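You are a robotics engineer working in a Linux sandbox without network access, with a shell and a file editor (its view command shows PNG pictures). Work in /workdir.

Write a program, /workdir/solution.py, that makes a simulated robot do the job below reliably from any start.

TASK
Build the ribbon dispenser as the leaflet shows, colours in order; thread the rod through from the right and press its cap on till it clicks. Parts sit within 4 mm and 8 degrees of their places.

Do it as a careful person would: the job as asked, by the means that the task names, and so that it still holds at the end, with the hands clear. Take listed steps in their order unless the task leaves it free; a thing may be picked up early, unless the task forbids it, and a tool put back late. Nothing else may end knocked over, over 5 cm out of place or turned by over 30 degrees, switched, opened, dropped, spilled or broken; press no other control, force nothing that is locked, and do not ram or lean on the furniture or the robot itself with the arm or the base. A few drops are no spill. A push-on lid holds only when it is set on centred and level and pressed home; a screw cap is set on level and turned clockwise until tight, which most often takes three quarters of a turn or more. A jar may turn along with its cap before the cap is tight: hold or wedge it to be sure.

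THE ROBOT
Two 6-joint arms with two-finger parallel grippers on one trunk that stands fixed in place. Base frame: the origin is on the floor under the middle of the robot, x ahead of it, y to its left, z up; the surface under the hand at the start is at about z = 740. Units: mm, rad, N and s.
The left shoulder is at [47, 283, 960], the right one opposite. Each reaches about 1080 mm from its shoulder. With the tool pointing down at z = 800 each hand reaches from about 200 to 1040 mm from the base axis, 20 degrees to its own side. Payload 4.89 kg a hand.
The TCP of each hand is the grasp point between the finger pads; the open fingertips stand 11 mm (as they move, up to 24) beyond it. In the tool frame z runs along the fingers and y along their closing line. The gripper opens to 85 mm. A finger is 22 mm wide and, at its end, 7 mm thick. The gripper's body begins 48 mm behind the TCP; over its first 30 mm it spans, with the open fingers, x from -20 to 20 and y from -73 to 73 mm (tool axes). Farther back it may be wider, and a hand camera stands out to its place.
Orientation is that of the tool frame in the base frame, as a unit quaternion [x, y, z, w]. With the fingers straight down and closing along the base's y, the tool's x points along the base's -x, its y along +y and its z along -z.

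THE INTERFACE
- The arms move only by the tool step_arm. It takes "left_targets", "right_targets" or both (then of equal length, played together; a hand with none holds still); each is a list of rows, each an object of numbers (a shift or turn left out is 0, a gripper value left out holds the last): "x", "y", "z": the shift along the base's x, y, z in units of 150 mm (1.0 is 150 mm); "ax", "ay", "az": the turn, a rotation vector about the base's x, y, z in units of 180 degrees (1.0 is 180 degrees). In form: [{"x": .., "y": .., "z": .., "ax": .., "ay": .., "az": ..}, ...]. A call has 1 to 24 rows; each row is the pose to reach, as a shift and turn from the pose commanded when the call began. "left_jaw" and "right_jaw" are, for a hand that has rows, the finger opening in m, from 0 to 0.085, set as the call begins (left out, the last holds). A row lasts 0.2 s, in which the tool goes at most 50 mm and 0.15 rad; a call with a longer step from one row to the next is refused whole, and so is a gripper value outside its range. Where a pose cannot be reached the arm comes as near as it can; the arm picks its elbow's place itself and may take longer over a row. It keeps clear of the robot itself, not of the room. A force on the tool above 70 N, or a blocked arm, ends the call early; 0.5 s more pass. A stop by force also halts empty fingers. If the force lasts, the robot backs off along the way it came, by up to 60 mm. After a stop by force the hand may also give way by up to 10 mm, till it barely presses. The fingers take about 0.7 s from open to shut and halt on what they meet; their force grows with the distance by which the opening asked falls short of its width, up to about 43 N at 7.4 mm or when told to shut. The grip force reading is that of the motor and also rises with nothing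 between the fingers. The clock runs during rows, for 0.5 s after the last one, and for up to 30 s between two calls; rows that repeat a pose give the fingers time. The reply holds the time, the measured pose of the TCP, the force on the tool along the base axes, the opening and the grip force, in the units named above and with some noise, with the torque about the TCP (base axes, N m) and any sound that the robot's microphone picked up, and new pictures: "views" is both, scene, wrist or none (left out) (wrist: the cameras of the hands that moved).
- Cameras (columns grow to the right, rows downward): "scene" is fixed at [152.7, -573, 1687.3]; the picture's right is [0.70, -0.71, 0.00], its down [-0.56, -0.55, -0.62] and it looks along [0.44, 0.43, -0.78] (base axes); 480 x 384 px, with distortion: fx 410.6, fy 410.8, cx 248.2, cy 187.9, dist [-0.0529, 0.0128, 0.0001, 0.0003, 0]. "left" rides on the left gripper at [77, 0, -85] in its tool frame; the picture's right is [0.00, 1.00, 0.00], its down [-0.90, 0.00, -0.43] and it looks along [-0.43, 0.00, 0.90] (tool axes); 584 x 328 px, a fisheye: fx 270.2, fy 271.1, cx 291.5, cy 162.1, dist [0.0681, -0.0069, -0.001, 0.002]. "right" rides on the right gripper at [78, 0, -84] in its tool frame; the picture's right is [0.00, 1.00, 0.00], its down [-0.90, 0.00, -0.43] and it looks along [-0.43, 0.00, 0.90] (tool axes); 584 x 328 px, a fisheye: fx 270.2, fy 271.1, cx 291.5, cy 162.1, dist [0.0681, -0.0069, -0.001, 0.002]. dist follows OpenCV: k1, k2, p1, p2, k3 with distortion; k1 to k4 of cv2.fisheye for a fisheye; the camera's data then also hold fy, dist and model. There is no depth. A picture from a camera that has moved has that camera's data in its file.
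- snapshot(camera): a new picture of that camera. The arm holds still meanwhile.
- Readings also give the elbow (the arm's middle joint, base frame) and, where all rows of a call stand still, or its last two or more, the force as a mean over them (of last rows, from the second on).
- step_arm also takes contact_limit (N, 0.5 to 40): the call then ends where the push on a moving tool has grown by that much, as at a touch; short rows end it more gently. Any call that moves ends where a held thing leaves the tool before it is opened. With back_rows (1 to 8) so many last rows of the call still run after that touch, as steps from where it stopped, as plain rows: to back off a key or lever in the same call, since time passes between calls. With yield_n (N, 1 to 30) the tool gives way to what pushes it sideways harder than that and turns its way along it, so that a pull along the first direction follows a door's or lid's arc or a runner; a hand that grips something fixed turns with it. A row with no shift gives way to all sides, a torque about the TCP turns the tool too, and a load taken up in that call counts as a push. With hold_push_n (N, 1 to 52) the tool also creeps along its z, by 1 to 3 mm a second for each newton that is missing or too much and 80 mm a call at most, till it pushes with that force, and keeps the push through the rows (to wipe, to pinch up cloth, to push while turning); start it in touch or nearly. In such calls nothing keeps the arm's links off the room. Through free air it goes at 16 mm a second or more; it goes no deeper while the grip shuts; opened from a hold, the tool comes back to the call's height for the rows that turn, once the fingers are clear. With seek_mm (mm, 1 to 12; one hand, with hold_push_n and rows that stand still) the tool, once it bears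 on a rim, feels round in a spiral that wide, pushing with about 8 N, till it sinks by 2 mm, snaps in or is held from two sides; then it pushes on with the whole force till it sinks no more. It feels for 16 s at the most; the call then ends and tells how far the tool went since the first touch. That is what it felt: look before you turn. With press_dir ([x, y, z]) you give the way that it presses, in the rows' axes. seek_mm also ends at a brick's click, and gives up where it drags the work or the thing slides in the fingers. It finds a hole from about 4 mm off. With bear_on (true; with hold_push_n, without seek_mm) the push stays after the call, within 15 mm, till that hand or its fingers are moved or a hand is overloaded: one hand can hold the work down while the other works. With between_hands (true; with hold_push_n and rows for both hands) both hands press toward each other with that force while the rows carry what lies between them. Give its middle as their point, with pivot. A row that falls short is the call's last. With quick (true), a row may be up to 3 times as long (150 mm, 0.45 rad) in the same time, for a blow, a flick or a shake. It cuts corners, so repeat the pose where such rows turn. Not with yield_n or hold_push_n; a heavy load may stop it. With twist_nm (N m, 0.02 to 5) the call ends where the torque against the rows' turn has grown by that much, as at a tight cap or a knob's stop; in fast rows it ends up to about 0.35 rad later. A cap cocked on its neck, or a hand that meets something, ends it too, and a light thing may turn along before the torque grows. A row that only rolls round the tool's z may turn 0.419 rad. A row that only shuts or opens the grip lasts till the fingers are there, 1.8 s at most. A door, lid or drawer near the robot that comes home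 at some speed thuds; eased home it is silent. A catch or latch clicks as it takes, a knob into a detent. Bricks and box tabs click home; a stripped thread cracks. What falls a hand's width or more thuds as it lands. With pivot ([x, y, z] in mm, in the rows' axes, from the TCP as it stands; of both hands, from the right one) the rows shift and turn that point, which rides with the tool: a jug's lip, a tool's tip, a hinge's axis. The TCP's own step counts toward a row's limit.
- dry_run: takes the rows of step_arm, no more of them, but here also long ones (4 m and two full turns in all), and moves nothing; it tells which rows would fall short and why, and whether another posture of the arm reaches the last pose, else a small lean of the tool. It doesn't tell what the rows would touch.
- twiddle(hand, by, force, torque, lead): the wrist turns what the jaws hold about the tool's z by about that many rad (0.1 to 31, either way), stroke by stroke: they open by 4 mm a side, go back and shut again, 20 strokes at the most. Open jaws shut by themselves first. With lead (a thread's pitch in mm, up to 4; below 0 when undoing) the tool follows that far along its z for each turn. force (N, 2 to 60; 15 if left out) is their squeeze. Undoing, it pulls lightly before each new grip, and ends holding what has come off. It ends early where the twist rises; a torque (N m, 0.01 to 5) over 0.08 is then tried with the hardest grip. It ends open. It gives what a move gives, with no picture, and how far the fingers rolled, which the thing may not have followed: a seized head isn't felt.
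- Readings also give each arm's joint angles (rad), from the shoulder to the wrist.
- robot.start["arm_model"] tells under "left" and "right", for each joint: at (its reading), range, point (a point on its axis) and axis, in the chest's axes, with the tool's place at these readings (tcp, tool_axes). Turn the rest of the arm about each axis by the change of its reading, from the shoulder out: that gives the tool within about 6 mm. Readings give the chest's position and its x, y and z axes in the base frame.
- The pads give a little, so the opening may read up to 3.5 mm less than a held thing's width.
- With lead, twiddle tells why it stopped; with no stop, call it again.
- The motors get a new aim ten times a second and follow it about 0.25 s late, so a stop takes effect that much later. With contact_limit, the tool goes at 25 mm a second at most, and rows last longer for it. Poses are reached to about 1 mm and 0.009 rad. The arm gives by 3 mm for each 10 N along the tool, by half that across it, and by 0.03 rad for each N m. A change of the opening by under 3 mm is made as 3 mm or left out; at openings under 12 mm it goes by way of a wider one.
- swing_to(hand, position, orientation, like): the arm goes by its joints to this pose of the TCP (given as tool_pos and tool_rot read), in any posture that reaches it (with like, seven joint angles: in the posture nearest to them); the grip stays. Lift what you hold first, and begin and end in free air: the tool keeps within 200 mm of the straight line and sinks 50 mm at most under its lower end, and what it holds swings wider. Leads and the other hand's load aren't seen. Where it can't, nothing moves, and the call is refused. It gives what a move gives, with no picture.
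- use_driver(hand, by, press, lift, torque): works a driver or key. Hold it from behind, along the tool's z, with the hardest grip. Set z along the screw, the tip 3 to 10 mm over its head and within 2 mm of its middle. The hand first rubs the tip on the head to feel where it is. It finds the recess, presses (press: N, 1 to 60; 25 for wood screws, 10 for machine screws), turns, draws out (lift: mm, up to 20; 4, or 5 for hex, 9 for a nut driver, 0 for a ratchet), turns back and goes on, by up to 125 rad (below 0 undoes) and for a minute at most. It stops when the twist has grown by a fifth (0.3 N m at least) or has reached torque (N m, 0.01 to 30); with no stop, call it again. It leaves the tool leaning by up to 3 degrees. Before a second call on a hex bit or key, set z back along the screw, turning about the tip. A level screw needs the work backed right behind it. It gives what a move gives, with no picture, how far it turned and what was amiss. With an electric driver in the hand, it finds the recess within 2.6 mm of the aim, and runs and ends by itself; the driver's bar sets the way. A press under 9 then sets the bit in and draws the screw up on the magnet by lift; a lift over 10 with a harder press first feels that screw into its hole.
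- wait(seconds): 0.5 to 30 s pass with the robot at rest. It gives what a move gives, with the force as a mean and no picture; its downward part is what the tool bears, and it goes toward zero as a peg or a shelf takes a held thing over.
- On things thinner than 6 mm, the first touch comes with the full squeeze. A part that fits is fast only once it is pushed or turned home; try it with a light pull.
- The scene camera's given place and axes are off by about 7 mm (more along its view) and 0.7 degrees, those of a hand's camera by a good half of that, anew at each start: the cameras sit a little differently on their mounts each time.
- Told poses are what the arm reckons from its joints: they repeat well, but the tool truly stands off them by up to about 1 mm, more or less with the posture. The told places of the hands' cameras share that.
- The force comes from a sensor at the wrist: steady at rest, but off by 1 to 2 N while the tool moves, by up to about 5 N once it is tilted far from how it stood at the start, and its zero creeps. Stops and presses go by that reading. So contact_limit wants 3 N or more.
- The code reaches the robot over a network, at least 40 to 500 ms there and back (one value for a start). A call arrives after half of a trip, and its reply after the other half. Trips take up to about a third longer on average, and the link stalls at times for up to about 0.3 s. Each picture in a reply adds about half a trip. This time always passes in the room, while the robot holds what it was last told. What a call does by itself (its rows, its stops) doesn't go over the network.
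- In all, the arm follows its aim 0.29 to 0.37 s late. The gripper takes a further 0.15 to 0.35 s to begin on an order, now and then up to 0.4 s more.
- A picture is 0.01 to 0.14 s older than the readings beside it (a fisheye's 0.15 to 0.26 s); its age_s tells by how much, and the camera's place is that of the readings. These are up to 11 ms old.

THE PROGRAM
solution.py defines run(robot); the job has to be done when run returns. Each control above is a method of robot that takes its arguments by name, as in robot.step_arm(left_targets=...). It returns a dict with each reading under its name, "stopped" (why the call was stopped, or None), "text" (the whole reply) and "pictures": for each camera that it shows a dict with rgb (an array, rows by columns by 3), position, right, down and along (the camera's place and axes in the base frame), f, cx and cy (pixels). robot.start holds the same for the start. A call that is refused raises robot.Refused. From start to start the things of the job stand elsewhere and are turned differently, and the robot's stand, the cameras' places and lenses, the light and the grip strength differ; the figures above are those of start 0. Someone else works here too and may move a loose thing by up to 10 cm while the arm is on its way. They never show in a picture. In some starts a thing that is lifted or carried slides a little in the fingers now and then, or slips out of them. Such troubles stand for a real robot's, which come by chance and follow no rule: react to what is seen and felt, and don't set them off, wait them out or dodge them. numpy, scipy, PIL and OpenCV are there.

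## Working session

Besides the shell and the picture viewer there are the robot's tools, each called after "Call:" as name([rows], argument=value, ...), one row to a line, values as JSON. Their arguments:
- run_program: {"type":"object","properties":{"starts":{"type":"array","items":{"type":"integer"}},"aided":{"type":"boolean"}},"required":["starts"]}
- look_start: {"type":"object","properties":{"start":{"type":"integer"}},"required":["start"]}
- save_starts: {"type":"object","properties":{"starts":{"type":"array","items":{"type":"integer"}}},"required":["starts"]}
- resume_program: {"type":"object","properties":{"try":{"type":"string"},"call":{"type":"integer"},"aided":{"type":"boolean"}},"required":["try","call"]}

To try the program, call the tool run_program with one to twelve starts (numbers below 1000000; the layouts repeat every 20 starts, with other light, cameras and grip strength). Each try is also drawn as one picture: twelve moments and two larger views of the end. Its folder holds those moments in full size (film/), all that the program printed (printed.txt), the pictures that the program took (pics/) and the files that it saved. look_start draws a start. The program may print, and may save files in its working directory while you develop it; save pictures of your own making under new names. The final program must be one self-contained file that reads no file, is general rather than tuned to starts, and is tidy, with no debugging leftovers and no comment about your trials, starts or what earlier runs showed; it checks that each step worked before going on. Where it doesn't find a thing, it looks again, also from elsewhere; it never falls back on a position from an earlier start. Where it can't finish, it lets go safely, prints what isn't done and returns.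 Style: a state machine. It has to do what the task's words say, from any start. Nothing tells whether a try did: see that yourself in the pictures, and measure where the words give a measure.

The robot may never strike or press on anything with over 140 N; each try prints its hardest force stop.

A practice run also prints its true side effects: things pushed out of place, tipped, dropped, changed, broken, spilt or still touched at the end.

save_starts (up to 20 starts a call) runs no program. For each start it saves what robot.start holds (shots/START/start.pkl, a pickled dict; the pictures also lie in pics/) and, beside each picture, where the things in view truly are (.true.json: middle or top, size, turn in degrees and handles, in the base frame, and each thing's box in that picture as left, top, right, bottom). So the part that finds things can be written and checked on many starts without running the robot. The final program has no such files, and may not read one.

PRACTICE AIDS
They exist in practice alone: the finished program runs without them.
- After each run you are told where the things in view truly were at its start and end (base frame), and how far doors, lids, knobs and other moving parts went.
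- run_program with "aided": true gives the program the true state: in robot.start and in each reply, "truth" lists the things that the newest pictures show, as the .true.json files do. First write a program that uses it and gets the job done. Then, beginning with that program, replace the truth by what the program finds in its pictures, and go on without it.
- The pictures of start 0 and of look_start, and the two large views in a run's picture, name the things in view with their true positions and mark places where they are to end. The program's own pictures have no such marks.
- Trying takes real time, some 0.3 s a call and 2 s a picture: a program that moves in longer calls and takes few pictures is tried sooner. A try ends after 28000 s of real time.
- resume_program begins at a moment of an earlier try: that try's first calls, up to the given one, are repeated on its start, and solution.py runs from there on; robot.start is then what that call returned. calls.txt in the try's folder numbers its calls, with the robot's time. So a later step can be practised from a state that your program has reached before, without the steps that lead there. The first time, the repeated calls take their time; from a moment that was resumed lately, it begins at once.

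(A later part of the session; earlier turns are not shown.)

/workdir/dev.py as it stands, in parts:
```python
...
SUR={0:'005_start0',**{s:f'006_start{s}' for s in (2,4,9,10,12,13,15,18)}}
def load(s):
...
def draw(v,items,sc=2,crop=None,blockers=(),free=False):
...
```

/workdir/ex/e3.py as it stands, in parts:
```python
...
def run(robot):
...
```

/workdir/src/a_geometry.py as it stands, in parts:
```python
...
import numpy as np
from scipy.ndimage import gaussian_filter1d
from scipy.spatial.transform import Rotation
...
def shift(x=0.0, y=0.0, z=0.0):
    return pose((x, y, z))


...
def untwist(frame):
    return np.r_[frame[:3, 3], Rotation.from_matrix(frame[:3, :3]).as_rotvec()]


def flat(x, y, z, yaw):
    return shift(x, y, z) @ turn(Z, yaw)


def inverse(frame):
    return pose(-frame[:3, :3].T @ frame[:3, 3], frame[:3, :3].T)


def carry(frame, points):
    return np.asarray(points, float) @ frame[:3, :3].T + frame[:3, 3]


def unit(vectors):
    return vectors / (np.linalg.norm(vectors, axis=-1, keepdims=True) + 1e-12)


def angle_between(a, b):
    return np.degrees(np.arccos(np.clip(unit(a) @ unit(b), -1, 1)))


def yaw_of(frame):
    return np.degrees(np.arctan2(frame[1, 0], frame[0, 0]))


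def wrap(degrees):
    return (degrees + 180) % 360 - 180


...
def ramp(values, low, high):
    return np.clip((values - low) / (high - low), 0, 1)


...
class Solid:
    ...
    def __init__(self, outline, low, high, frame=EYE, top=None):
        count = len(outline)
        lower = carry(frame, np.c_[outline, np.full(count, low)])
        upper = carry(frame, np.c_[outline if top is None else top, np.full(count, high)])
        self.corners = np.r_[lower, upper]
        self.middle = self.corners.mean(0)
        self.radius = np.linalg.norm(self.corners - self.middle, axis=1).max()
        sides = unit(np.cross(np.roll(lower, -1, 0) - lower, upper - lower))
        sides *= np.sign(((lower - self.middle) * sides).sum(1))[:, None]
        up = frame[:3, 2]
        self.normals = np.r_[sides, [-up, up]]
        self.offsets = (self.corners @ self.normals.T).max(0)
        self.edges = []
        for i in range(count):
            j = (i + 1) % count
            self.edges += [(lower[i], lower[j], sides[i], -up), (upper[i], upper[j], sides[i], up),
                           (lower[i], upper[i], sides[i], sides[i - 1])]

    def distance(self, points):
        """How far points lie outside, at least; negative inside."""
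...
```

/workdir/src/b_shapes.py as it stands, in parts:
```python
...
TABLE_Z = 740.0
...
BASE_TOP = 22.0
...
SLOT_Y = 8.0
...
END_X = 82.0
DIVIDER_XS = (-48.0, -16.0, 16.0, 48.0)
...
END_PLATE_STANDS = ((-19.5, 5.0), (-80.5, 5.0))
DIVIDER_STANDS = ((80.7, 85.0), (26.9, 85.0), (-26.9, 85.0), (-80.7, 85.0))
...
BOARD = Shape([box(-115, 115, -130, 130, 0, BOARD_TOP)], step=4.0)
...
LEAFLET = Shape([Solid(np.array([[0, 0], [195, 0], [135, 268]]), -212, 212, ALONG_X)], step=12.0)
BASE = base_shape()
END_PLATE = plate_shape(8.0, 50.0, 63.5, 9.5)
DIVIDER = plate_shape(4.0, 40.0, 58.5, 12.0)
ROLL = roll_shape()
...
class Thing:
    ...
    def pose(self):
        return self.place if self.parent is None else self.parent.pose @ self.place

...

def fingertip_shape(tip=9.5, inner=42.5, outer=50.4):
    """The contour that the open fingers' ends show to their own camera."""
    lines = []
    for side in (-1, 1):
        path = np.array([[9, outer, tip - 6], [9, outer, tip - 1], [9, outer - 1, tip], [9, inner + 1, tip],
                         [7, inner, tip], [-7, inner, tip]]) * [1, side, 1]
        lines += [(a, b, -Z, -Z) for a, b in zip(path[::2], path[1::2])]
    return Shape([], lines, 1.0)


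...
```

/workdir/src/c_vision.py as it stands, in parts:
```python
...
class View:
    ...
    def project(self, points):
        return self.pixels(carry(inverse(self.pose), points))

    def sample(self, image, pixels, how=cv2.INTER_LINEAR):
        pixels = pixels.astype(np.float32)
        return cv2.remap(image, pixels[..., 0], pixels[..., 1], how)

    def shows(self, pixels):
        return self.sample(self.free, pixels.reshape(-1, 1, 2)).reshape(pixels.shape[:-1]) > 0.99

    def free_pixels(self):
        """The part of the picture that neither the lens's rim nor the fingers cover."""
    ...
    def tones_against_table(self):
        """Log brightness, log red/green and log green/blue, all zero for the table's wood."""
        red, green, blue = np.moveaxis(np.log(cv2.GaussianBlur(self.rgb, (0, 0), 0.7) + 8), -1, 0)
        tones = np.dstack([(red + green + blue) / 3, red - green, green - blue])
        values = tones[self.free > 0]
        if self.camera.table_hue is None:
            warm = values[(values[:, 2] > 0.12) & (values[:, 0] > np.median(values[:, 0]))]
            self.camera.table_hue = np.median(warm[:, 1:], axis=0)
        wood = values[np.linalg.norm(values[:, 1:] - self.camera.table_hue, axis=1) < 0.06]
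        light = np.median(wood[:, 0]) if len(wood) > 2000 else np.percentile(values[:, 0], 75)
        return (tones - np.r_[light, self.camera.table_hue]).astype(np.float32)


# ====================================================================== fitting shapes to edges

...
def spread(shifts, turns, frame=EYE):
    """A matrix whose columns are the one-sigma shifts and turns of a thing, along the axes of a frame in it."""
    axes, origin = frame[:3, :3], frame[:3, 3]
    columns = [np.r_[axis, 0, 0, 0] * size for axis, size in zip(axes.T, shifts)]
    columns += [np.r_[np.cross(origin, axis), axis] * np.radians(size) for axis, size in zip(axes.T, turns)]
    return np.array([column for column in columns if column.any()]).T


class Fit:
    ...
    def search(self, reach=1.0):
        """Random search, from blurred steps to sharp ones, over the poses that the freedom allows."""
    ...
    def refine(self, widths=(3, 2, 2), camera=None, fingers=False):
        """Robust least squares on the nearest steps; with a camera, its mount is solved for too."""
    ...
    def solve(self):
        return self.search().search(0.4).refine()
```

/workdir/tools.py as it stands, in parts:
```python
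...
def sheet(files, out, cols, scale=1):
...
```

```bash
cd /workdir; sed -i 's/tip=9.5, inner=42.5, outer=50.4/tip=9.5, inner=42.4, outer=50.3/' src/b_shapes.py
cat > src/d_search.py <<'E'
# ====================================================================== finding things by colour, seen from above

NEUTRAL = (-0.16, -0.28)


def hue_distance(tones, hue):
    return np.hypot(tones[..., 1] - hue[0], tones[..., 2] - hue[1])


def neutral(tones):
    return ramp(hue_distance(tones, NEUTRAL), 0.19, 0.11)


def gray(tones):
    return neutral(tones) * ramp(tones[..., 0], -0.9, -0.6)


def white(tones):
    return neutral(tones) * ramp(tones[..., 0], -0.08, 0.17)


def wood(tones):
    return ramp(hue_distance(tones, (0.01, 0.02)), 0.17, 0.10) * ramp(tones[..., 0], -0.9, -0.6)


def beech(tones):
    return ramp(0.08 * tones[..., 1] + 0.12 * tones[..., 2], 0.005, 0.016) * ramp(hue_distance(tones, (0.08, 0.12)), 0.4, 0.25)


def dark(tones):
    return ramp(tones[..., 0], -0.2, -0.8)


def black(tones):
    return ramp(tones[..., 0], -0.7, -1.1) * ramp(hue_distance(tones, (-0.13, -0.22)), 0.25, 0.15)


def walnut(tones):
    return ramp(tones[..., 1] - tones[..., 2], 0.08, 0.16) * ramp(tones[..., 0], -0.15, -0.35) \
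        * ramp(tones[..., 1], 0.0, 0.08) * ramp(tones[..., 1], 0.6, 0.45)


def cherry(tones):
    return ramp(tones[..., 1], 0.25, 0.45) * ramp(tones[..., 2], 0.0, -0.12)


RIBBONS = {
    "white": lambda tones: neutral(tones) * ramp(tones[..., 0], -0.45, -0.15),
    "green": lambda tones: ramp(tones[..., 1], -0.28, -0.42) * ramp(tones[..., 0], -0.3, -0.6),
    "red": lambda tones: ramp(tones[..., 1], 0.35, 0.55),
    "yellow": lambda tones: ramp(tones[..., 2], 0.3, 0.55) * ramp(tones[..., 1], 0.35, 0.2),
    "purple": lambda tones: ramp(tones[..., 2], -0.45, -0.65),
}


def patch(half_x, half_y, x=0.0, y=0.0):
    return lambda u, v: (abs(u - x) <= half_x) & (abs(v - y) <= half_y)


def ring(inner, outer):
    return lambda u, v: (np.hypot(u, v) >= inner) & (np.hypot(u, v) <= outer)


def less(area, hole):
    return lambda u, v: area(u, v) & ~hole(u, v)


def slots(u, v):
    return np.any([patch(4, 21, x, SLOT_Y)(u, v) for x in (-END_X, END_X) + DIVIDER_XS], axis=0)


class Stencil:
    """How a thing looks from above: areas with the tones that they should, or should not, have."""

    def __init__(self, radius, cell, heights, parts):
        self.radius, self.cell, self.heights, self.parts = radius, cell, heights, parts


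BOARD_STENCIL = Stencil(195, 5, [14], [(1, gray, less(patch(115, 130), patch(85, 100))),
                                       (-1, gray, less(patch(135, 150), patch(118, 133)))])
LEAFLET_STENCIL = Stencil(250, 6, [4], [(1, neutral, patch(205, 14, y=16)), (-1, neutral, patch(205, 10, y=-14)),
                                        (0.5, white, patch(205, 14, y=16)),
                                        (-0.15, neutral, less(patch(245, 8, y=8), patch(215, 30)))])
BASE_STENCIL = Stencil(140, 2.5, [BASE_TOP], [(1, beech, less(patch(104, 54), patch(88, 34))),
                                              (-1, beech, less(patch(119, 69), patch(107, 57))),
                                              (0.7, dark, slots), (-0.7, dark, less(patch(100, 50), slots))])
GUIDE_STENCIL = Stencil(120, 2.5, [12, 26], [(1, walnut, patch(97, 7)), (-1, walnut, less(patch(112, 27), patch(104, 17)))])
CAP_STENCIL = Stencil(30, 2, [17, 32], [(1, cherry, ring(0, 9)), (-1, cherry, ring(22, 29))])
HEAD_STENCIL = Stencil(32, 2, [14, 30], [(1, black, ring(0, 8)), (-1, black, ring(22, 31))])
ROLL_STENCILS = {colour: Stencil(46, 2, [25, 32, 39], [(0.6, tone, ring(22, 27)), (0.6, white, ring(8, 17)),
                                                        (-0.3, white, ring(0, 4)), (-0.5, white, ring(37, 45))])
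                 for colour, tone in RIBBONS.items()}


class Overhead:
    """Pictures laid onto a level plane, leaving out what known things cover."""

    def __init__(self, views, area, height, cell, covers=()):
        self.xs, self.ys = np.arange(area[0], area[1], cell), np.arange(area[2], area[3], cell)
        self.x, self.y = np.meshgrid(self.xs, self.ys)
        points = np.dstack([self.x, self.y, np.full(self.x.shape, TABLE_Z + height)])
        self.tones, self.weights = [], []
        for view in views:
            free = view.free.copy()
            for shape, where in covers:
                for solid in shape.solids:
                    local = carry(inverse(view.pose) @ where, solid.skin)
                    local = local[local[:, 2] > 0.2 * np.linalg.norm(local, axis=1)]
                    if len(local) > 2:
                        cv2.fillConvexPoly(free, cv2.convexHull(view.pixels(local).astype(np.int32)), 0)
            pixels = view.project(points)
            steepness = unit(view.pose[:3, 3] - points)[..., 2]
            self.tones.append(view.sample(view.tones, pixels))
            self.weights.append(view.sample(free, pixels) * np.clip(steepness, 0, 1) ** 4)
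        self.total = np.sum(self.weights, axis=0)
        self.seen = (self.total > 0.02).astype(np.float32)

    def layer(self, tone):
        summed = sum(tone(tones) * weights for tones, weights in zip(self.tones, self.weights))
        return (self.seen * summed / np.maximum(self.total, 1e-6)).astype(np.float32)


def find(views, stencil, area, yaws=(0,), covers=()):
    """The best place for a stencil in an area (x0, x1, y0, y1): its score, and a pose at the height that fits."""
    rim = stencil.radius
    reach = np.arange(-(rim // stencil.cell), rim // stencil.cell + 1) * stencil.cell
    x, y = np.meshgrid(reach, reach)
    best = (-np.inf, None)
    for height in stencil.heights:
        plan = Overhead(views, np.add(area, [-rim, rim, -rim, rim]), height, stencil.cell, covers)
        inside = (plan.x >= area[0]) & (plan.x <= area[1]) & (plan.y >= area[2]) & (plan.y <= area[3])
        layers = {tone: plan.layer(tone) for _, tone, _ in stencil.parts}
        for yaw in yaws:
            cos, sin = np.cos(np.radians(yaw)), np.sin(np.radians(yaw))
            score = np.where(inside, 0.0, -9.0)
            for weight, tone, region in stencil.parts:
                kernel = region(x * cos + y * sin, y * cos - x * sin).astype(np.float32)
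                kernel /= kernel.sum()
                seen = np.maximum(cv2.filter2D(plan.seen, -1, kernel), 0.75)
                score += weight * cv2.filter2D(layers[tone], -1, kernel) / seen
            at = np.unravel_index(score.argmax(), score.shape)
            if score[at] > best[0]:
                best = (float(score[at]), flat(plan.x[at], plan.y[at], TABLE_Z + height, yaw))
    return best


def front_edge(views, covers):
    """The table's near edge, as the slope and offset of x over y."""
    plan = Overhead(views, (300, 720, -450, 350), 0, 4, covers)
    change = np.cumsum((2 * plan.layer(wood) - 1) * plan.seen, axis=1)
    edge = plan.xs[change.argmin(1)]
    slope = np.median((edge[100:] - edge[:100]) / (plan.ys[100:] - plan.ys[:100]))
    return slope, np.median(edge - slope * plan.ys)


E
python - <<'E'
s=open('/workdir/src/a_geometry.py').read()
s=s.replace('''                           (lower[i], upper[i], sides[i], sides[i - 1])]
''','''                           (lower[i], upper[i], sides[i], sides[i - 1])]
        self.skin = np.concatenate([np.linspace(a, b, 2 + int(np.linalg.norm(b - a) / 30)) for a, b, _, _ in self.edges])
''')
open('/workdir/src/a_geometry.py','w').write(s)
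E
cat > t3.py <<'E'
from dev import *
def err(T,t): return '(%.0f,%.0f,%.0f)'%(*(T[:2,3]-t['centre'][:2]),wrap(yaw_of(T)-t['yaw']))
for s in SUR:
    t0=time.time()
    cams,V,T=load(s); vs=[V[h][n] for h in V for n in ('s0','s1')]; o=[]
    on=lambda P: shift(0,0,740-P[2,3])@P
    sc,P=find(vs,LEAFLET_STENCIL,(720,1150,-350,300),np.arange(-120,-58,4)); cov=[(LEAFLET,on(P))]
    o.append('leaf %.2f %s'%(sc,err(P@shift(0,96),T['dispenser leaflet'][0])))
    for h,n,ar in (('left','divider board',(480,900,50,520)),('right','ribbon board',(480,900,-520,-100))):
        sc,P=find(vs,BOARD_STENCIL,ar,np.arange(-120,-59,3),cov); o.append('b %.2f %s'%(sc,err(P,T[n][0])))
        f=Fit(list(V[h].values()),BOARD,on(P),spread((8,8,0),(0,0,2))).search().refine((10,8,5,3,2),cams[h]).refine((4,3,2,2),cams[h],True)
        if h=='left':
            cov+=[(END_PLATE,f.pose@shift(*p,4)) for p in END_PLATE_STANDS]+[(DIVIDER,f.pose@shift(*p,4)) for p in DIVIDER_STANDS]
    for v in vs: v.free=v.free_pixels()
    sc,P=find(vs,BASE_STENCIL,(450,950,-280,220),np.arange(0,360,4),cov); o.append('base %.2f %s'%(sc,err(P,T['dispenser base'][0]))); cov.append((BASE,on(P)))
    for c,st in ROLL_STENCILS.items():
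        sc,P=find(vs,st,(350,1000,-680,200),(0,),cov); t=min(T['taped ribbon roll'],key=lambda t:np.linalg.norm(P[:2,3]-t['centre'][:2]))
        o.append('%s %.2f %.0f'%(c[0],sc,np.linalg.norm(P[:2,3]-t['centre'][:2]))); cov.append((ROLL,P@shift(0,0,-12.5)))
    sc,P=find(vs,GUIDE_STENCIL,(370,1020,-150,580),np.arange(0,180,3),cov); o.append('guide %.2f %s'%(sc,err(P,T['ribbon guide'][0])))
    sc,P=find(vs,CAP_STENCIL,(370,1020,-150,580),(0,),cov); o.append('cap %.2f %s'%(sc,err(P,T['rod cap'][0])[:-1].rsplit(',',1)[0]))
    sc,P=find(vs,HEAD_STENCIL,(400,900,-620,-150),(0,),cov); t=T['headed rod'][0]; o.append('head %.2f %.0f'%(sc,np.linalg.norm(P[:2,3]-carry(flat(*t['centre'],t['yaw']),[93,0,0])[:2])))
    print(s,' '.join(o),np.round(front_edge(vs,cov),2),'%.1fs'%(time.time()-t0))
E
python t3.py
```

```text
Traceback (most recent call last):
  File "/workdir/t3.py", line 8, in <module>
    o.append('leaf %.2f %s'%(sc,err(P@shift(0,96),T['dispenser leaflet'][0])))
                                                  ~^^^^^^^^^^^^^^^^^^^^^
KeyError: 'dispenser leaflet'
```

```bash
cd /workdir; sed -i "s/err(P@shift(0,96),T\['dispenser leaflet'\]\[0\])/err(P@shift(0,96),T.get('dispenser leaflet',[dict(centre=[0,0],yaw=0)])[0])/" t3.py; python t3.py
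```

```text
0 leaf 0.70 (1016,-45,-92) b 0.74 (-1,1,1) b 0.70 (0,-2,1) base 1.05 (0,-1,2) w 1.08 3 g 1.07 0 r 1.04 3 y 1.14 2 p 1.17 0 guide 0.93 (-3,-1,1) cap 0.98 (0,1 head 0.76 240 [9.0000e-02 6.8622e+02] 36.4s
2 leaf 0.69 (1193,59,-76) b 0.88 (-1,0,0) b 0.81 (-2,0,2) base 0.63 (-4,-10,7) w 1.03 4 g 1.11 2 r 1.19 9 y 1.16 2 p 1.18 1 guide 0.74 (2,0,1) cap 0.90 (2,-1 head 0.60 2 [  0. 528.] 36.2s
4 leaf 0.64 (1202,-189,-92) b 0.73 (0,-1,1) b 0.81 (-1,5,-1) base 1.06 (-2,1,2) w 1.19 1 g 1.14 1 r 0.98 1 y 1.16 2 p 1.10 1 guide 0.81 (4,1,-2) cap 0.94 (2,0 head 0.63 2 [1.0000e-02 5.3162e+02] 36.0s
9 leaf 0.34 (817,-275,-100) b 0.13 (4,2,1) b 0.54 (2,-3,3) base 0.51 (236,-135,-127) w 0.60 22 g 0.67 2 r 0.56 1 y 0.27 275 p 0.34 224 guide 0.96 (2,-0,-1) cap 0.95 (301,-194 head 0.81 360 [  0. 578.] 35.9s
10 leaf 0.61 (1165,-50,-84) b 0.80 (3,-2,2) b 0.71 (7,0,0) base 0.88 (-2,2,1) w 0.83 2 g 0.79 1 r 1.12 1 y 1.04 2 p 1.10 4 guide 0.72 (-3,-4,-180) cap 0.99 (0,0 head 0.50 2 [  0. 576.] 35.5s
12 leaf 0.62 (141,26,4) b 0.87 (-2,-4,-1) b 0.75 (10,-1,-3) base 0.85 (1,1,0) w 1.17 1 g 1.06 0 r 0.99 1 y 1.17 1 p 1.11 2 guide 0.47 (534,355,113) cap 0.99 (0,0 head 0.69 5 [1.000e-02 3.808e+02] 36.8s
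13 leaf 0.80 (72,16,6) b 0.83 (2,4,0) b 0.82 (0,0,1) base 1.19 (1,-4,-2) w 0.90 7 g 1.13 1 r 0.96 3 y 1.14 2 p 1.19 2 guide 0.60 (0,-0,-178) cap 0.75 (0,1 head 0.77 5 [3.000e-02 3.844e+02] 36.2s
15 leaf 0.78 (1035,-108,-108) b 0.86 (-2,0,1) b 0.74 (-1,-3,-1) base 1.25 (0,0,1) w 0.83 9 g 1.09 0 r 1.18 1 y 1.17 1 p 1.02 4 guide 0.72 (0,-1,-179) cap 0.99 (-1,-1 head 0.66 2 [2.0000e-02 6.9465e+02] 36.0s
18 leaf 0.70 (1202,-63,-88) b 0.85 (1,5,0) b 0.88 (1,4,3) base 0.73 (0,2,4) w 1.12 1 g 0.99 1 r 1.14 0 y 1.12 1 p 1.15 1 guide 0.74 (6,-2,179) cap 0.96 (1,0 head 0.51 11 [1.0000e-02 6.7596e+02] 36.1s
```

```bash
cd /workdir; cat > t4.py <<'E'
from dev import *
ims=[]
for s in (9,12,2):
    cams,V,T=load(s); vs=[V[h][n] for h in V for n in ('s0','s1')]
    t0=time.time(); p=Overhead(vs,(300,1300,-700,700),14,4); print(time.time()-t0,[c.table_hue for c in cams.values()],T.get('dispenser leaflet'))
    rgb=sum(v.sample(v.rgb,v.project(np.dstack([p.x,p.y,p.x*0+754])))*w[...,None] for v,w in zip(vs,p.weights))/np.maximum(p.total,1e-6)[...,None]
    f=lambda a:np.ascontiguousarray(np.swapaxes(a,0,1)[::-1,::-1]).clip(0,255).astype(np.uint8)
    ims+=[f(rgb),f(255*np.dstack([p.layer(white),p.layer(wood)*.6,p.layer(gray)])),f(255*np.dstack([p.layer(beech),p.layer(walnut),p.layer(black)]))]
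sheet(ims,'v/a.png',3,1.1)
E
python t4.py
```

```text
0.06011390686035156 [array([0.01651835, 0.22989154], dtype=float32), array([0.08139753, 0.23713589], dtype=float32)] None
0.058608293533325195 [array([0.03654647, 0.18310785], dtype=float32), array([0.08752418, 0.20889759], dtype=float32)] [{'name': 'dispenser leaflet', 'centre': [916.0, -176.0, 873.0], 'size': [420.0, 193.0, 265.0], 'yaw': -72.0, 'tilt': 0, 'foot_top_z': [740.0, 1005.0]}]
0.05532050132751465 [array([0.18078613, 0.28543282], dtype=float32), array([0.13020587, 0.2507229 ], dtype=float32)] None
```

View /workdir/v/a.png

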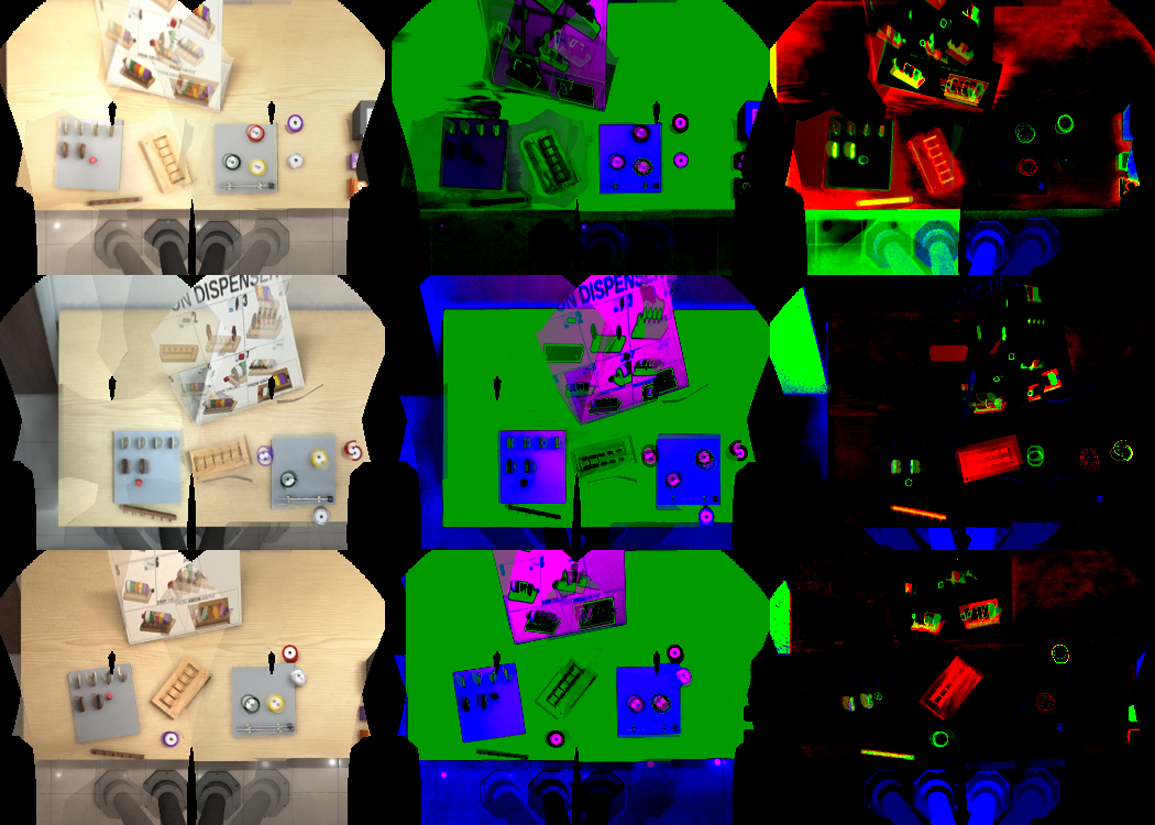

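```bash
cd /workdir; cat > t4.py <<'E'
from dev import *
import cProfile,pstats
cams,V,T=load(12); vs=[V[h][n] for h in V for n in ('s0','s1')]
def f():
    print(find(vs,LEAFLET_STENCIL,(720,1150,-350,300),np.arange(-120,-58,4)))
    print(find(vs,LEAFLET_STENCIL,(820,850,-230,-200),np.arange(-120,-58,4)))
    print(find(vs,GUIDE_STENCIL,(370,1020,-150,580),np.arange(0,180,3)))
cProfile.run('f()','/tmp/p'); pstats.Stats('/tmp/p').sort_stats('tottime').print_stats(4)
for s in SUR:
    cams,V,T=load(s)
    print(s,[[int(100*(v.rgb[v.free>0][:,0]>=253).mean()) for v in V[h].values()] for h in V])
E
python t4.py | grep -v '^$' | cut -c1-150
```

```text
(0.6223237738013268, array([[ 3.74606593e-01,  9.27183855e-01,  0.00000000e+00,
         9.68000000e+02],
       [-9.27183855e-01,  3.74606593e-01,  0.00000000e+00,
        -1.86000000e+02],
       [ 0.00000000e+00,  0.00000000e+00,  1.00000000e+00,
         7.44000000e+02],
       [ 0.00000000e+00,  0.00000000e+00,  0.00000000e+00,
         1.00000000e+00]]))
(0.43140859238337725, array([[ 3.74606593e-01,  9.27183855e-01,  0.00000000e+00,
         8.28000000e+02],
       [-9.27183855e-01,  3.74606593e-01,  0.00000000e+00,
        -2.16000000e+02],
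       [ 0.00000000e+00,  0.00000000e+00,  1.00000000e+00,
         7.44000000e+02],
       [ 0.00000000e+00,  0.00000000e+00,  0.00000000e+00,
         1.00000000e+00]]))
(0.49802717566490173, array([[ 9.78147601e-01, -2.07911691e-01,  0.00000000e+00,
         9.62500000e+02],
       [ 2.07911691e-01,  9.78147601e-01,  0.00000000e+00,
         5.22500000e+02],
       [ 0.00000000e+00,  0.00000000e+00,  1.00000000e+00,
         7.66000000e+02],
       [ 0.00000000e+00,  0.00000000e+00,  0.00000000e+00,
         1.00000000e+00]]))
Sat Dec 26 19:26:15 2026    /tmp/p
         8503 function calls (8443 primitive calls) in 12.764 seconds
   Ordered by: internal time
   List reduced from 147 to 4 due to restriction <4>
   ncalls  tottime  percall  cumtime  percall filename:lineno(function)
      736   12.238    0.017   12.238    0.017 {filter2D}
        3    0.219    0.073   12.760    4.253 /workdir/src/d_search.py:123(find)
       16    0.058    0.004    0.072    0.004 /workdir/src/c_vision.py:31(pixels)
      394    0.033    0.000    0.033    0.000 {method 'reduce' of 'numpy.ufunc' objects}
0 [[0, 0, 0, 0, 0], [0, 0, 0, 0, 0]]
2 [[0, 3, 0, 6, 0], [0, 1, 0, 0, 0]]
4 [[0, 3, 18, 16, 0], [0, 0, 0, 0, 0]]
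9 [[45, 33, 36, 45, 44], [0, 0, 19, 0, 11]]
10 [[0, 2, 3, 0, 0], [33, 24, 14, 0, 5]]
12 [[6, 0, 0, 0, 0], [0, 0, 0, 1, 0]]
13 [[0, 17, 8, 21, 0], [0, 1, 0, 2, 0]]
15 [[1, 0, 0, 5, 1], [0, 15, 13, 22, 5]]
18 [[0, 0, 5, 7, 0], [31, 0, 21, 0, 23]]
```

```bash
cd /workdir; python - <<'E'
s=open('src/c_vision.py').read()
a=s.index('        values = tones[self.free > 0]'); b=s.index('# ====================================================================== fitting')
s=s[:a]+'''        clipped = self.rgb[..., 0] >= 248
        if self.camera.table_hue is None:
            values = tones[(self.free > 0) & ~clipped & (self.rgb[..., 0] > 110)]
            warm = values[values[:, 2] > np.percentile(values[:, 2], 88) - 0.1]
            self.camera.table_hue = np.median(warm[:, 1:], axis=0)
        tones[..., 1:] -= self.camera.table_hue
        burnt = clipped & (tones[..., 2] > -0.16)
        tones[burnt, 1:] = np.maximum(tones[burnt, 1:], 0)
        values = tones[self.free > 0]
        table = values[np.linalg.norm(values[:, 1:], axis=1) < 0.06]
        tones[..., 0] -= np.median(table[:, 0]) if len(table) > 2000 else np.percentile(values[:, 0], 75)
        return tones


'''+s[b:]
open('src/c_vision.py','w').write(s)
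s=open('src/d_search.py').read()
a=s.index('        layers = {tone'); b=s.index('            at = np.unravel')
s=s[:a]+'''        size = [fft.next_fast_len(length, real=True) for length in plan.x.shape]
        layers = {tone: fft.rfft2(plan.layer(tone), size) for _, tone, _ in stencil.parts}
        for yaw in yaws:
            cos, sin = np.cos(np.radians(yaw)), np.sin(np.radians(yaw))
            spectrum = 0
            for weight, tone, region in stencil.parts:
                kernel = region(x * cos + y * sin, y * cos - x * sin).astype(np.float32)
                spectrum = spectrum + layers[tone] * fft.rfft2(kernel * (weight / kernel.sum()), size).conj()
            score = np.roll(fft.irfft2(spectrum, size), len(reach) // 2, (0, 1))[:len(plan.ys), :len(plan.xs)]
            score[~inside] = -9
'''+s[b:]
a=s.index('LEAFLET_STENCIL ='); b=s.index('BASE_STENCIL =')
s=s[:a]+'''LEAFLET_STENCIL = Stencil(250, 5, [4], [(1, wood, patch(205, 10, y=-14)), (-1, wood, patch(205, 12, y=14)),
                                        (1, neutral, patch(205, 7, y=9)),
                                        (-0.3, neutral, less(patch(240, 8, y=8), patch(215, 30)))])
'''+s[b:]
s=s.replace("[(1, walnut, patch(97, 7)), (-1, walnut, less(patch(112, 27), patch(104, 17)))])","[(1, walnut, patch(97, 7)),\n                                             (-0.7, dark, less(patch(112, 26), patch(104, 17)))])")
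s=s.replace("change = np.cumsum((2 * plan.layer(wood) - 1) * plan.seen, axis=1)","change = np.cumsum((3 * plan.layer(wood) - 1) * plan.seen, axis=1)")
open('src/d_search.py','w').write(s)
s=open('src/a_geometry.py').read().replace("from scipy.ndimage","from scipy import fft\nfrom scipy.ndimage"); open('src/a_geometry.py','w').write(s)
s=open('t3.py').read().replace("        if h=='left':","        cov.append((BOARD,f.pose))\n        if h=='left':").replace("find(vs,BASE_STENCIL,(450,950,-280,220),np.arange(0,360,4),cov)","find(vs,BASE_STENCIL,(450,950,-280,220),np.arange(0,360,4),cov)").replace("    for v in vs: v.free","    bo=[c for c in cov if c[0] is BOARD]; cov=[c for c in cov if c[0] is not BOARD]\n    for v in vs: v.free").replace("front_edge(vs,cov),2)","front_edge(vs,cov+bo),2).tolist()")
open('t3.py','w').write(s)
E
python t3.py; cat > t4.py <<'E'
from dev import *
for s in SUR:
    cams,V,T=load(s); t=T['ribbon guide'][0]; G=flat(*t['centre'],t['yaw']); o=[]
    for h in V:
      for n in ('s0','s1','c1'):
        v=V[h][n]; u=v.project(carry(G,[[x,0,0] for x in np.linspace(-60,60,30)])); ok=v.shows(u)
        if ok.sum()>10: o.append(np.median(v.sample(v.tones,u[ok][:,None])[:,0],0).round(2))
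    print(s,*o)
E
python t4.py
```

```text
0 leaf 1.25 (945,-30,-96) b 0.75 (-1,1,1) b 0.70 (0,-2,1) base 1.01 (0,-1,2) w 1.08 3 g 1.07 0 r 1.04 3 y 1.14 2 p 1.17 0 guide 0.93 (-3,-1,1) cap 0.98 (0,1 head 0.79 245 [0.0, 376.0] 5.2s
2 leaf 1.43 (1095,37,-80) b 0.87 (-1,0,0) b 0.80 (-2,0,2) base 0.62 (-4,-10,7) w 1.03 4 g 1.11 2 r 1.19 9 y 1.15 2 p 1.18 1 guide 0.56 (2,0,1) cap 0.90 (2,-1 head 0.60 2 [0.0, 524.0] 4.7s
4 leaf 1.38 (1095,-170,-96) b 0.73 (0,-1,1) b 0.80 (-1,0,-1) base 1.04 (-2,1,2) w 1.19 1 g 1.14 1 r 0.98 1 y 1.16 2 p 1.10 1 guide 0.74 (4,1,1) cap 0.94 (2,0 head 0.63 2 [0.01, 526.24] 4.8s
9 leaf 1.34 (1048,77,-104) b 0.69 (-1,-3,1) b 0.77 (2,-3,3) base 0.31 (16,-32,-179) w 1.06 0 g 0.93 1 r 1.10 1 y 1.02 1 p 1.17 1 guide 0.47 (2,-0,-1) cap 0.50 (1,0 head 0.90 333 [0.0, 524.0] 4.8s
10 leaf 1.58 (1160,-55,-84) b 0.79 (3,-2,2) b 0.74 (7,0,0) base 0.66 (-4,4,1) w 1.17 0 g 1.01 1 r 1.12 1 y 1.07 2 p 1.13 4 guide 0.70 (-3,-2,-180) cap 0.99 (0,0 head 0.43 2 [-0.01, 577.38] 4.7s
12 leaf 1.07 (3,-8,4) b 0.87 (-2,-4,-1) b 0.75 (10,-1,-3) base 0.82 (1,1,0) w 1.18 1 g 1.07 0 r 0.99 1 y 1.17 1 p 1.11 2 guide 0.44 (6,-2,179) cap 0.99 (0,0 head 0.69 5 [0.0, 376.0] 4.7s
13 leaf 1.30 (2,8,-2) b 0.83 (2,4,0) b 0.82 (0,0,1) base 1.18 (1,-4,-2) w 0.91 7 g 1.13 1 r 0.97 3 y 1.13 2 p 1.19 2 guide 0.55 (0,-0,-178) cap 0.75 (0,1 head 0.77 5 [0.0, 376.0] 4.7s
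15 leaf 1.24 (956,-95,-108) b 0.87 (-2,0,1) b 0.74 (-1,-3,-1) base 1.21 (0,0,1) w 0.84 9 g 1.09 0 r 1.18 1 y 1.16 1 p 1.02 4 guide 0.71 (0,-1,-179) cap 0.99 (-1,-3 head 0.66 2 [0.0, 376.0] 4.8s
18 leaf 1.41 (1096,-63,-92) b 0.85 (1,5,0) b 0.89 (1,-1,3) base 0.64 (0,2,4) w 1.15 1 g 1.04 1 r 1.12 0 y 1.11 1 p 1.15 1 guide 0.68 (6,-2,179) cap 0.96 (1,0 head 0.51 11 [0.0, 524.0] 4.8s
0 [-0.39  0.01 -0.16] [-0.66  0.11 -0.07]
2 [-0.57  0.15 -0.03] [-0.93  0.17  0.01]
4 [-0.6   0.16  0.02] [-0.57  0.13  0.02] [-0.86  0.17  0.01]
9 [-0.53  0.15  0.02] [-0.9   0.19  0.05]
10 [-1.23  0.22  0.19] [-0.58  0.17  0.11] [-1.01  0.16  0.07]
12 [-0.5   0.18  0.04]
13 [-0.34  0.05 -0.11] [-0.75  0.16  0.01]
15 [-0.25  0.09 -0.01] [-0.3   0.1  -0.08] [-0.25  0.07  0.01] [-1.13  0.27  0.2 ]
18 [-0.53  0.16 -0.01] [-0.84  0.23  0.12] [-0.71  0.21  0.12]
```

```bash
cd /workdir; python - <<'E'
s=open('src/d_search.py').read()
a=s.index('def walnut'); b=s.index('def cherry')
s=s[:a]+'''def walnut(tones):
    return ramp(tones[..., 1] - 0.5 * tones[..., 2], 0.0, 0.08) * ramp(tones[..., 0], -0.15, -0.45) \\
        * ramp(tones[..., 1], 0.6, 0.45)


'''+s[b:]
s=s.replace("patch(4, 21, x, SLOT_Y)","patch(3.5, 21, x, SLOT_Y)").replace("(0.7, dark, slots), (-0.7, dark, less(patch(100, 50), slots))","(1.5, dark, slots), (-1.5, dark, less(patch(100, 50), slots))").replace("return ramp(tones[..., 0], -0.2, -0.8)","return ramp(tones[..., 0], -0.1, -0.7)")
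open('src/d_search.py','w').write(s)
E
cat > t4.py <<'E'
from dev import *
on=lambda P: shift(0,0,740-P[2,3])@P
ims=[]
for s in SUR:
    cams,V,T=load(s); vs=[V[h][n] for h in V for n in ('s0','s1')]; B={}
    for h,n in (('left','divider board'),('right','ribbon board')):
        t=T[n][0]
        B[h]=Fit(list(V[h].values()),BOARD,flat(*t['centre'][:2],740,t['yaw']),spread((8,8,0),(0,0,2))).search().refine((10,8,5,3,2),cams[h]).refine((4,3,2,2),cams[h],True).pose
        for v in V[h].values(): v.free=v.free_pixels()
    o=[]; t0=time.time()
    for c,st in ROLL_STENCILS.items():
        sc,P=find(vs,st,(350,1000,-680,200) ,(0,),[(LEAFLET,flat(T['dispenser base'][0]['centre'][0]+240,0,740,-90))]); t=min(T['taped ribbon roll'],key=lambda t:np.linalg.norm(P[:2,3]-t['centre'][:2]))
        nv=[v for n,v in V['right'].items() if n[0]=='c' and v.shows(v.project(P[:3,3][None]))[0]][:2]
        if len(nv)<2: continue
        f=Fit(nv,ROLL,P@shift(0,0,-12.5),spread((4,4,5),(10,10,0))).search().solve()
        o.append('%s %.2f %s t%.0f/%d'%(c[0],f.score,(f.pose[:3,3]-t['centre']).round(1),angle_between(f.pose[:3,2],Z),t['tilt']))
        if f.score<.6: ims.append(draw(nv[0],[(ROLL,f.pose)],3,(260,260)))
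    print(s,*o,'%.1fs'%(time.time()-t0))
    nv=[V['left'][n] for n in ('c0','c1','c2')]; o=[]
    pl=[(END_PLATE,B['left']@shift(*p,4)) for p in END_PLATE_STANDS]+[(DIVIDER,B['left']@shift(*p,4)) for p in DIVIDER_STANDS]
    for k,(sh,P) in enumerate(pl):
        f=Fit(nv,sh,P,spread((1.5,1.5,.7),(1,1,1)),[(BOARD,B['left'])]+pl[:k]+pl[k+1:]).solve(); d=untwist(inverse(P)@f.pose)
        o.append('%.2f %s%s'%(f.score,d[:3].round(1),np.degrees(d[3:]).round(0)))
    print('   ',*o)
sheet(ims,'v/a.png',5)
E
python t3.py | cut -c1-200; python t4.py
```

```text
0 leaf 1.25 (945,-30,-96) b 0.75 (-1,1,1) b 0.70 (0,-2,1) base 1.57 (0,-1,2) w 1.08 3 g 1.07 0 r 1.04 3 y 1.14 2 p 1.17 0 guide 0.95 (4,2,1) cap 0.98 (0,1 head 0.79 245 [0.0, 376.0] 4.9s
2 leaf 1.43 (1095,37,-80) b 0.87 (-1,0,0) b 0.80 (-2,0,2) base 1.16 (0,0,-1) w 1.03 4 g 1.11 2 r 1.19 9 y 1.15 2 p 1.18 1 guide 0.73 (2,2,1) cap 0.90 (2,-1 head 0.60 2 [0.0, 524.0] 4.6s
4 leaf 1.38 (1095,-170,-96) b 0.73 (0,-1,1) b 0.80 (-1,0,-1) base 1.56 (-2,1,2) w 1.19 1 g 1.14 1 r 0.98 1 y 1.16 2 p 1.10 1 guide 0.87 (4,1,1) cap 0.94 (2,0 head 0.63 2 [0.01, 526.24] 4.7s
9 leaf 1.34 (1048,77,-104) b 0.69 (-1,-3,1) b 0.77 (2,-3,3) base 0.58 (-190,-158,-115) w 1.06 0 g 0.93 1 r 1.10 1 y 1.02 1 p 1.17 1 guide 0.88 (2,-0,-1) cap 0.50 (1,0 head 0.90 333 [0.0, 524.0] 4.6s
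10 leaf 1.58 (1160,-55,-84) b 0.79 (3,-2,2) b 0.74 (7,0,0) base 1.20 (-2,2,1) w 1.17 0 g 1.01 1 r 1.12 1 y 1.07 2 p 1.13 4 guide 0.97 (-3,0,-180) cap 0.99 (0,0 head 0.43 2 [-0.01, 577.38] 4.6s
12 leaf 1.07 (3,-8,4) b 0.87 (-2,-4,-1) b 0.75 (10,-1,-3) base 1.29 (1,1,0) w 1.18 1 g 1.07 0 r 0.99 1 y 1.17 1 p 1.11 2 guide 0.96 (9,0,179) cap 0.99 (0,0 head 0.69 5 [0.0, 376.0] 4.5s
13 leaf 1.30 (2,8,-2) b 0.83 (2,4,0) b 0.82 (0,0,1) base 1.69 (1,-4,-2) w 0.91 7 g 1.13 1 r 0.97 3 y 1.13 2 p 1.19 2 guide 0.77 (0,-0,-178) cap 0.75 (0,1 head 0.77 5 [0.0, 376.0] 4.6s
15 leaf 1.24 (956,-95,-108) b 0.87 (-2,0,1) b 0.74 (-1,-3,-1) base 1.80 (0,0,1) w 0.84 9 g 1.09 0 r 1.18 1 y 1.16 1 p 1.02 4 guide 0.71 (-2,2,-179) cap 0.99 (-1,-3 head 0.66 2 [0.0, 376.0] 4.6s
18 leaf 1.41 (1096,-63,-92) b 0.85 (1,5,0) b 0.89 (1,-1,3) base 1.20 (0,2,0) w 1.15 1 g 1.04 1 r 1.12 0 y 1.11 1 p 1.15 1 guide 0.91 (0,0,179) cap 0.96 (1,0 head 0.51 11 [0.0, 524.0] 5.0s
0 w 0.81 [ 0.6  0.6 -2.2] t24/25 g 0.79 [ 0.1  0.9 -3.2] t1/0 y 0.68 [ 0.7  0.2 -5. ] t4/0 p 0.69 [ 1.  -2.8 -3.8] t2/0 3.4s
    0.81 [-0.7  0.1 -0.4][-0.  0.  0.] 0.80 [-0.6 -0.  -0.5][-0. -0.  0.] 0.73 [1.1 0.3 0. ][ 0. -1. -1.] 0.69 [0.5 0.2 0.1][ 0. -0. -0.] 0.75 [-0.   0.1  0.1][ 0.  0. -0.] 0.73 [-0.4  0.2  0.1][0. 0. 0.]
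2 w 0.78 [ 1.5 -0.3 -1.1] t22/23 g 0.82 [ 1.2  1.9 -1.4] t1/0 r 0.72 [ 2.9 -0.1 -2. ] t2/0 y 0.72 [ 2.1  0.7 -3.4] t4/0 3.1s
    0.83 [-0.4  0.  -0.4][ 0.  0. -0.] 0.78 [-0.4  0.5 -0.3][1. 0. 0.] 0.76 [ 0.7  0.2 -0.1][ 0. -0. -0.] 0.75 [0.5 0.  0.2][ 0. -0. -0.] 0.76 [ 0.2 -0.   0.2][0. 0. 0.] 0.74 [-0.5  0.1  0.1][ 0.  1. -0.]
4 w 0.83 [ 0.9  1.5 -0.7] t0/0 g 0.83 [ 0.3  2.3 -1.9] t1/0 r 0.75 [ 4.1  3.5 -3.7] t17/16 y 0.72 [ 1.4  0.8 -3.5] t3/0 3.1s
    0.85 [-0.3  0.1  0.1][-0.  0.  0.] 0.84 [-0.1  0.1 -0.1][-1. -0.  0.] 0.72 [0.4 0.4 0.2][ 0.  0. -0.] 0.81 [0.4 0.7 0.4][ 0.  0. -0.] 0.79 [0.3 0.5 0.4][-0. -0.  0.] 0.74 [-0.2  0.5  0.4][-0.  0. -0.]
9 g 0.82 [ 1.7  0.9 -2.9] t1/0 r 0.80 [ 2.9 -0.5 -3.6] t1/0 y 0.76 [ 1.4 -0.5 -3.5] t2/0 2.9s
    0.77 [-1.  -0.2 -0.8][-1.  0.  0.] 0.75 [-0.9 -0.2 -0.8][-0.  0.  1.] 0.51 [ 0.1 -0.5  0.1][0. 0. 0.] 0.65 [ 0.   0.6 -0.1][ 0.  0. -1.] 0.68 [-0.1  0.5  0.1][-0. -0. -0.] 0.63 [-1.3  0.7  0.1][-0.  0.  1.]
10 w 0.79 [ 1.5 -1.4 -0.2] t1/0 g 0.75 [ 1.9  1.  -2.9] t1/0 r 0.73 [ 4.2 -1.1 -3.6] t1/0 y 0.66 [ 2.4 -1.8 -4.3] t4/0 p 0.78 [ 4.6  1.4 -3.4] t1/0 3.8s
    0.81 [-0.6 -0.4 -0.5][-0.  0. -0.] 0.81 [-0.6 -0.4 -0.5][ 0. -0.  0.] 0.72 [ 0.6 -0.2 -0.1][-0. -0.  0.] 0.84 [ 0.5 -0.1 -0.1][ 0. -0. -0.] 0.67 [-0.  -0.3 -0. ][-0. -0.  0.] 0.73 [-0.4 -0.2  0. ][-0.  0.  0.]
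12 w 0.84 [ 0.  -1.1 -0.1] t1/0 g 0.80 [ 1.3  0.7 -2.2] t0/0 r 0.80 [ 2.9 -3.6 -3.6] t3/0 y 0.74 [ 4.  -1.3 -4.1] t2/0 p 0.85 [ 3.7  2.1 -4.2] t15/16 3.5s
    0.77 [-0.1  0.  -0.5][-0. -0.  0.] 0.75 [-0.4 -0.  -0.6][-0. -0.  1.] 0.63 [1.2 0.7 0.1][ 1. -1. -1.] 0.75 [0.1 0.1 0. ][ 0.  0. -1.] 0.71 [-0.   0.1  0.2][-0.  0. -0.] 0.68 [-0.3  0.3  0.1][-0. -0. -0.]
13 w 0.74 [ 0.5 -1.5  0.1] t21/21 g 0.79 [ 1.2 -0.2 -1.9] t1/0 r 0.80 [ 3.6  0.2 -2.1] t25/25 y 0.69 [ 2.5 -1.8 -3.6] t4/0 3.2s
    0.83 [-0.8  0.1 -0.5][ 0.  0. -0.] 0.77 [-0.6  0.2 -0.4][1. 0. 0.] 0.75 [ 1.2  0.4 -0. ][ 1. -1. -1.] 0.80 [ 0.2 -0.1  0.1][-0. -0. -0.] 0.81 [-0.1 -0.3  0.2][-0. -0. -0.] 0.72 [-0.5 -0.1  0.3][0. 0. 0.]
15 w 0.78 [ 2.9 -2.1 -1.9] t26/27 g 0.82 [ 1.1  0.3 -1.5] t1/0 r 0.80 [ 3.6 -1.6 -2.1] t1/0 y 0.72 [ 1.7 -1.5 -3.2] t4/0 p 0.82 [ 4.6  2.  -3.1] t26/27 3.5s
    0.77 [-0.8  0.3 -1. ][-0.  0. -0.] 0.73 [-1.1  0.4 -1.1][0. 0. 0.] 0.70 [ 0.3 -0.1 -0.3][ 0. -0. -1.] 0.77 [ 0.3  0.3 -0.3][ 0. -0. -0.] 0.75 [-0.5 -0.  -0.2][-0.  0. -1.] 0.63 [-1.   0.4 -0.2][ 0.  1. -0.]
18 w 0.77 [ 2.3  1.7 -0.8] t1/0 g 0.78 [ 1.3  2.6 -2.7] t1/0 y 0.68 [ 3.   1.2 -4.2] t5/0 p 0.79 [ 1.9 -0.5 -2.9] t1/0 3.3s
    0.81 [-0.2 -0.4 -0.8][-0. -0.  0.] 0.78 [-0.3 -0.2 -0.4][-0.  0.  1.] 0.62 [ 1.  -0.  -0.1][ 1. -1. -1.] 0.73 [ 0.1 -0.2 -0.2][ 0.  0. -0.] 0.73 [ 0.2 -0.1  0.2][0. 0. 0.] 0.70 [-0.2  0.1  0.1][0. 0. 0.]Traceback (most recent call last):
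  File "/workdir/t4.py", line 25, in <module>
    sheet(ims,'v/a.png',5)
    ~~~~~^^^^^^^^^^^^^^^^^
  File "/workdir/tools.py", line 6, in sheet
    h=max(i.shape[0] for i in ims); w=max(i.shape[1] for i in ims)
ValueError: max() iterable argument is empty
```

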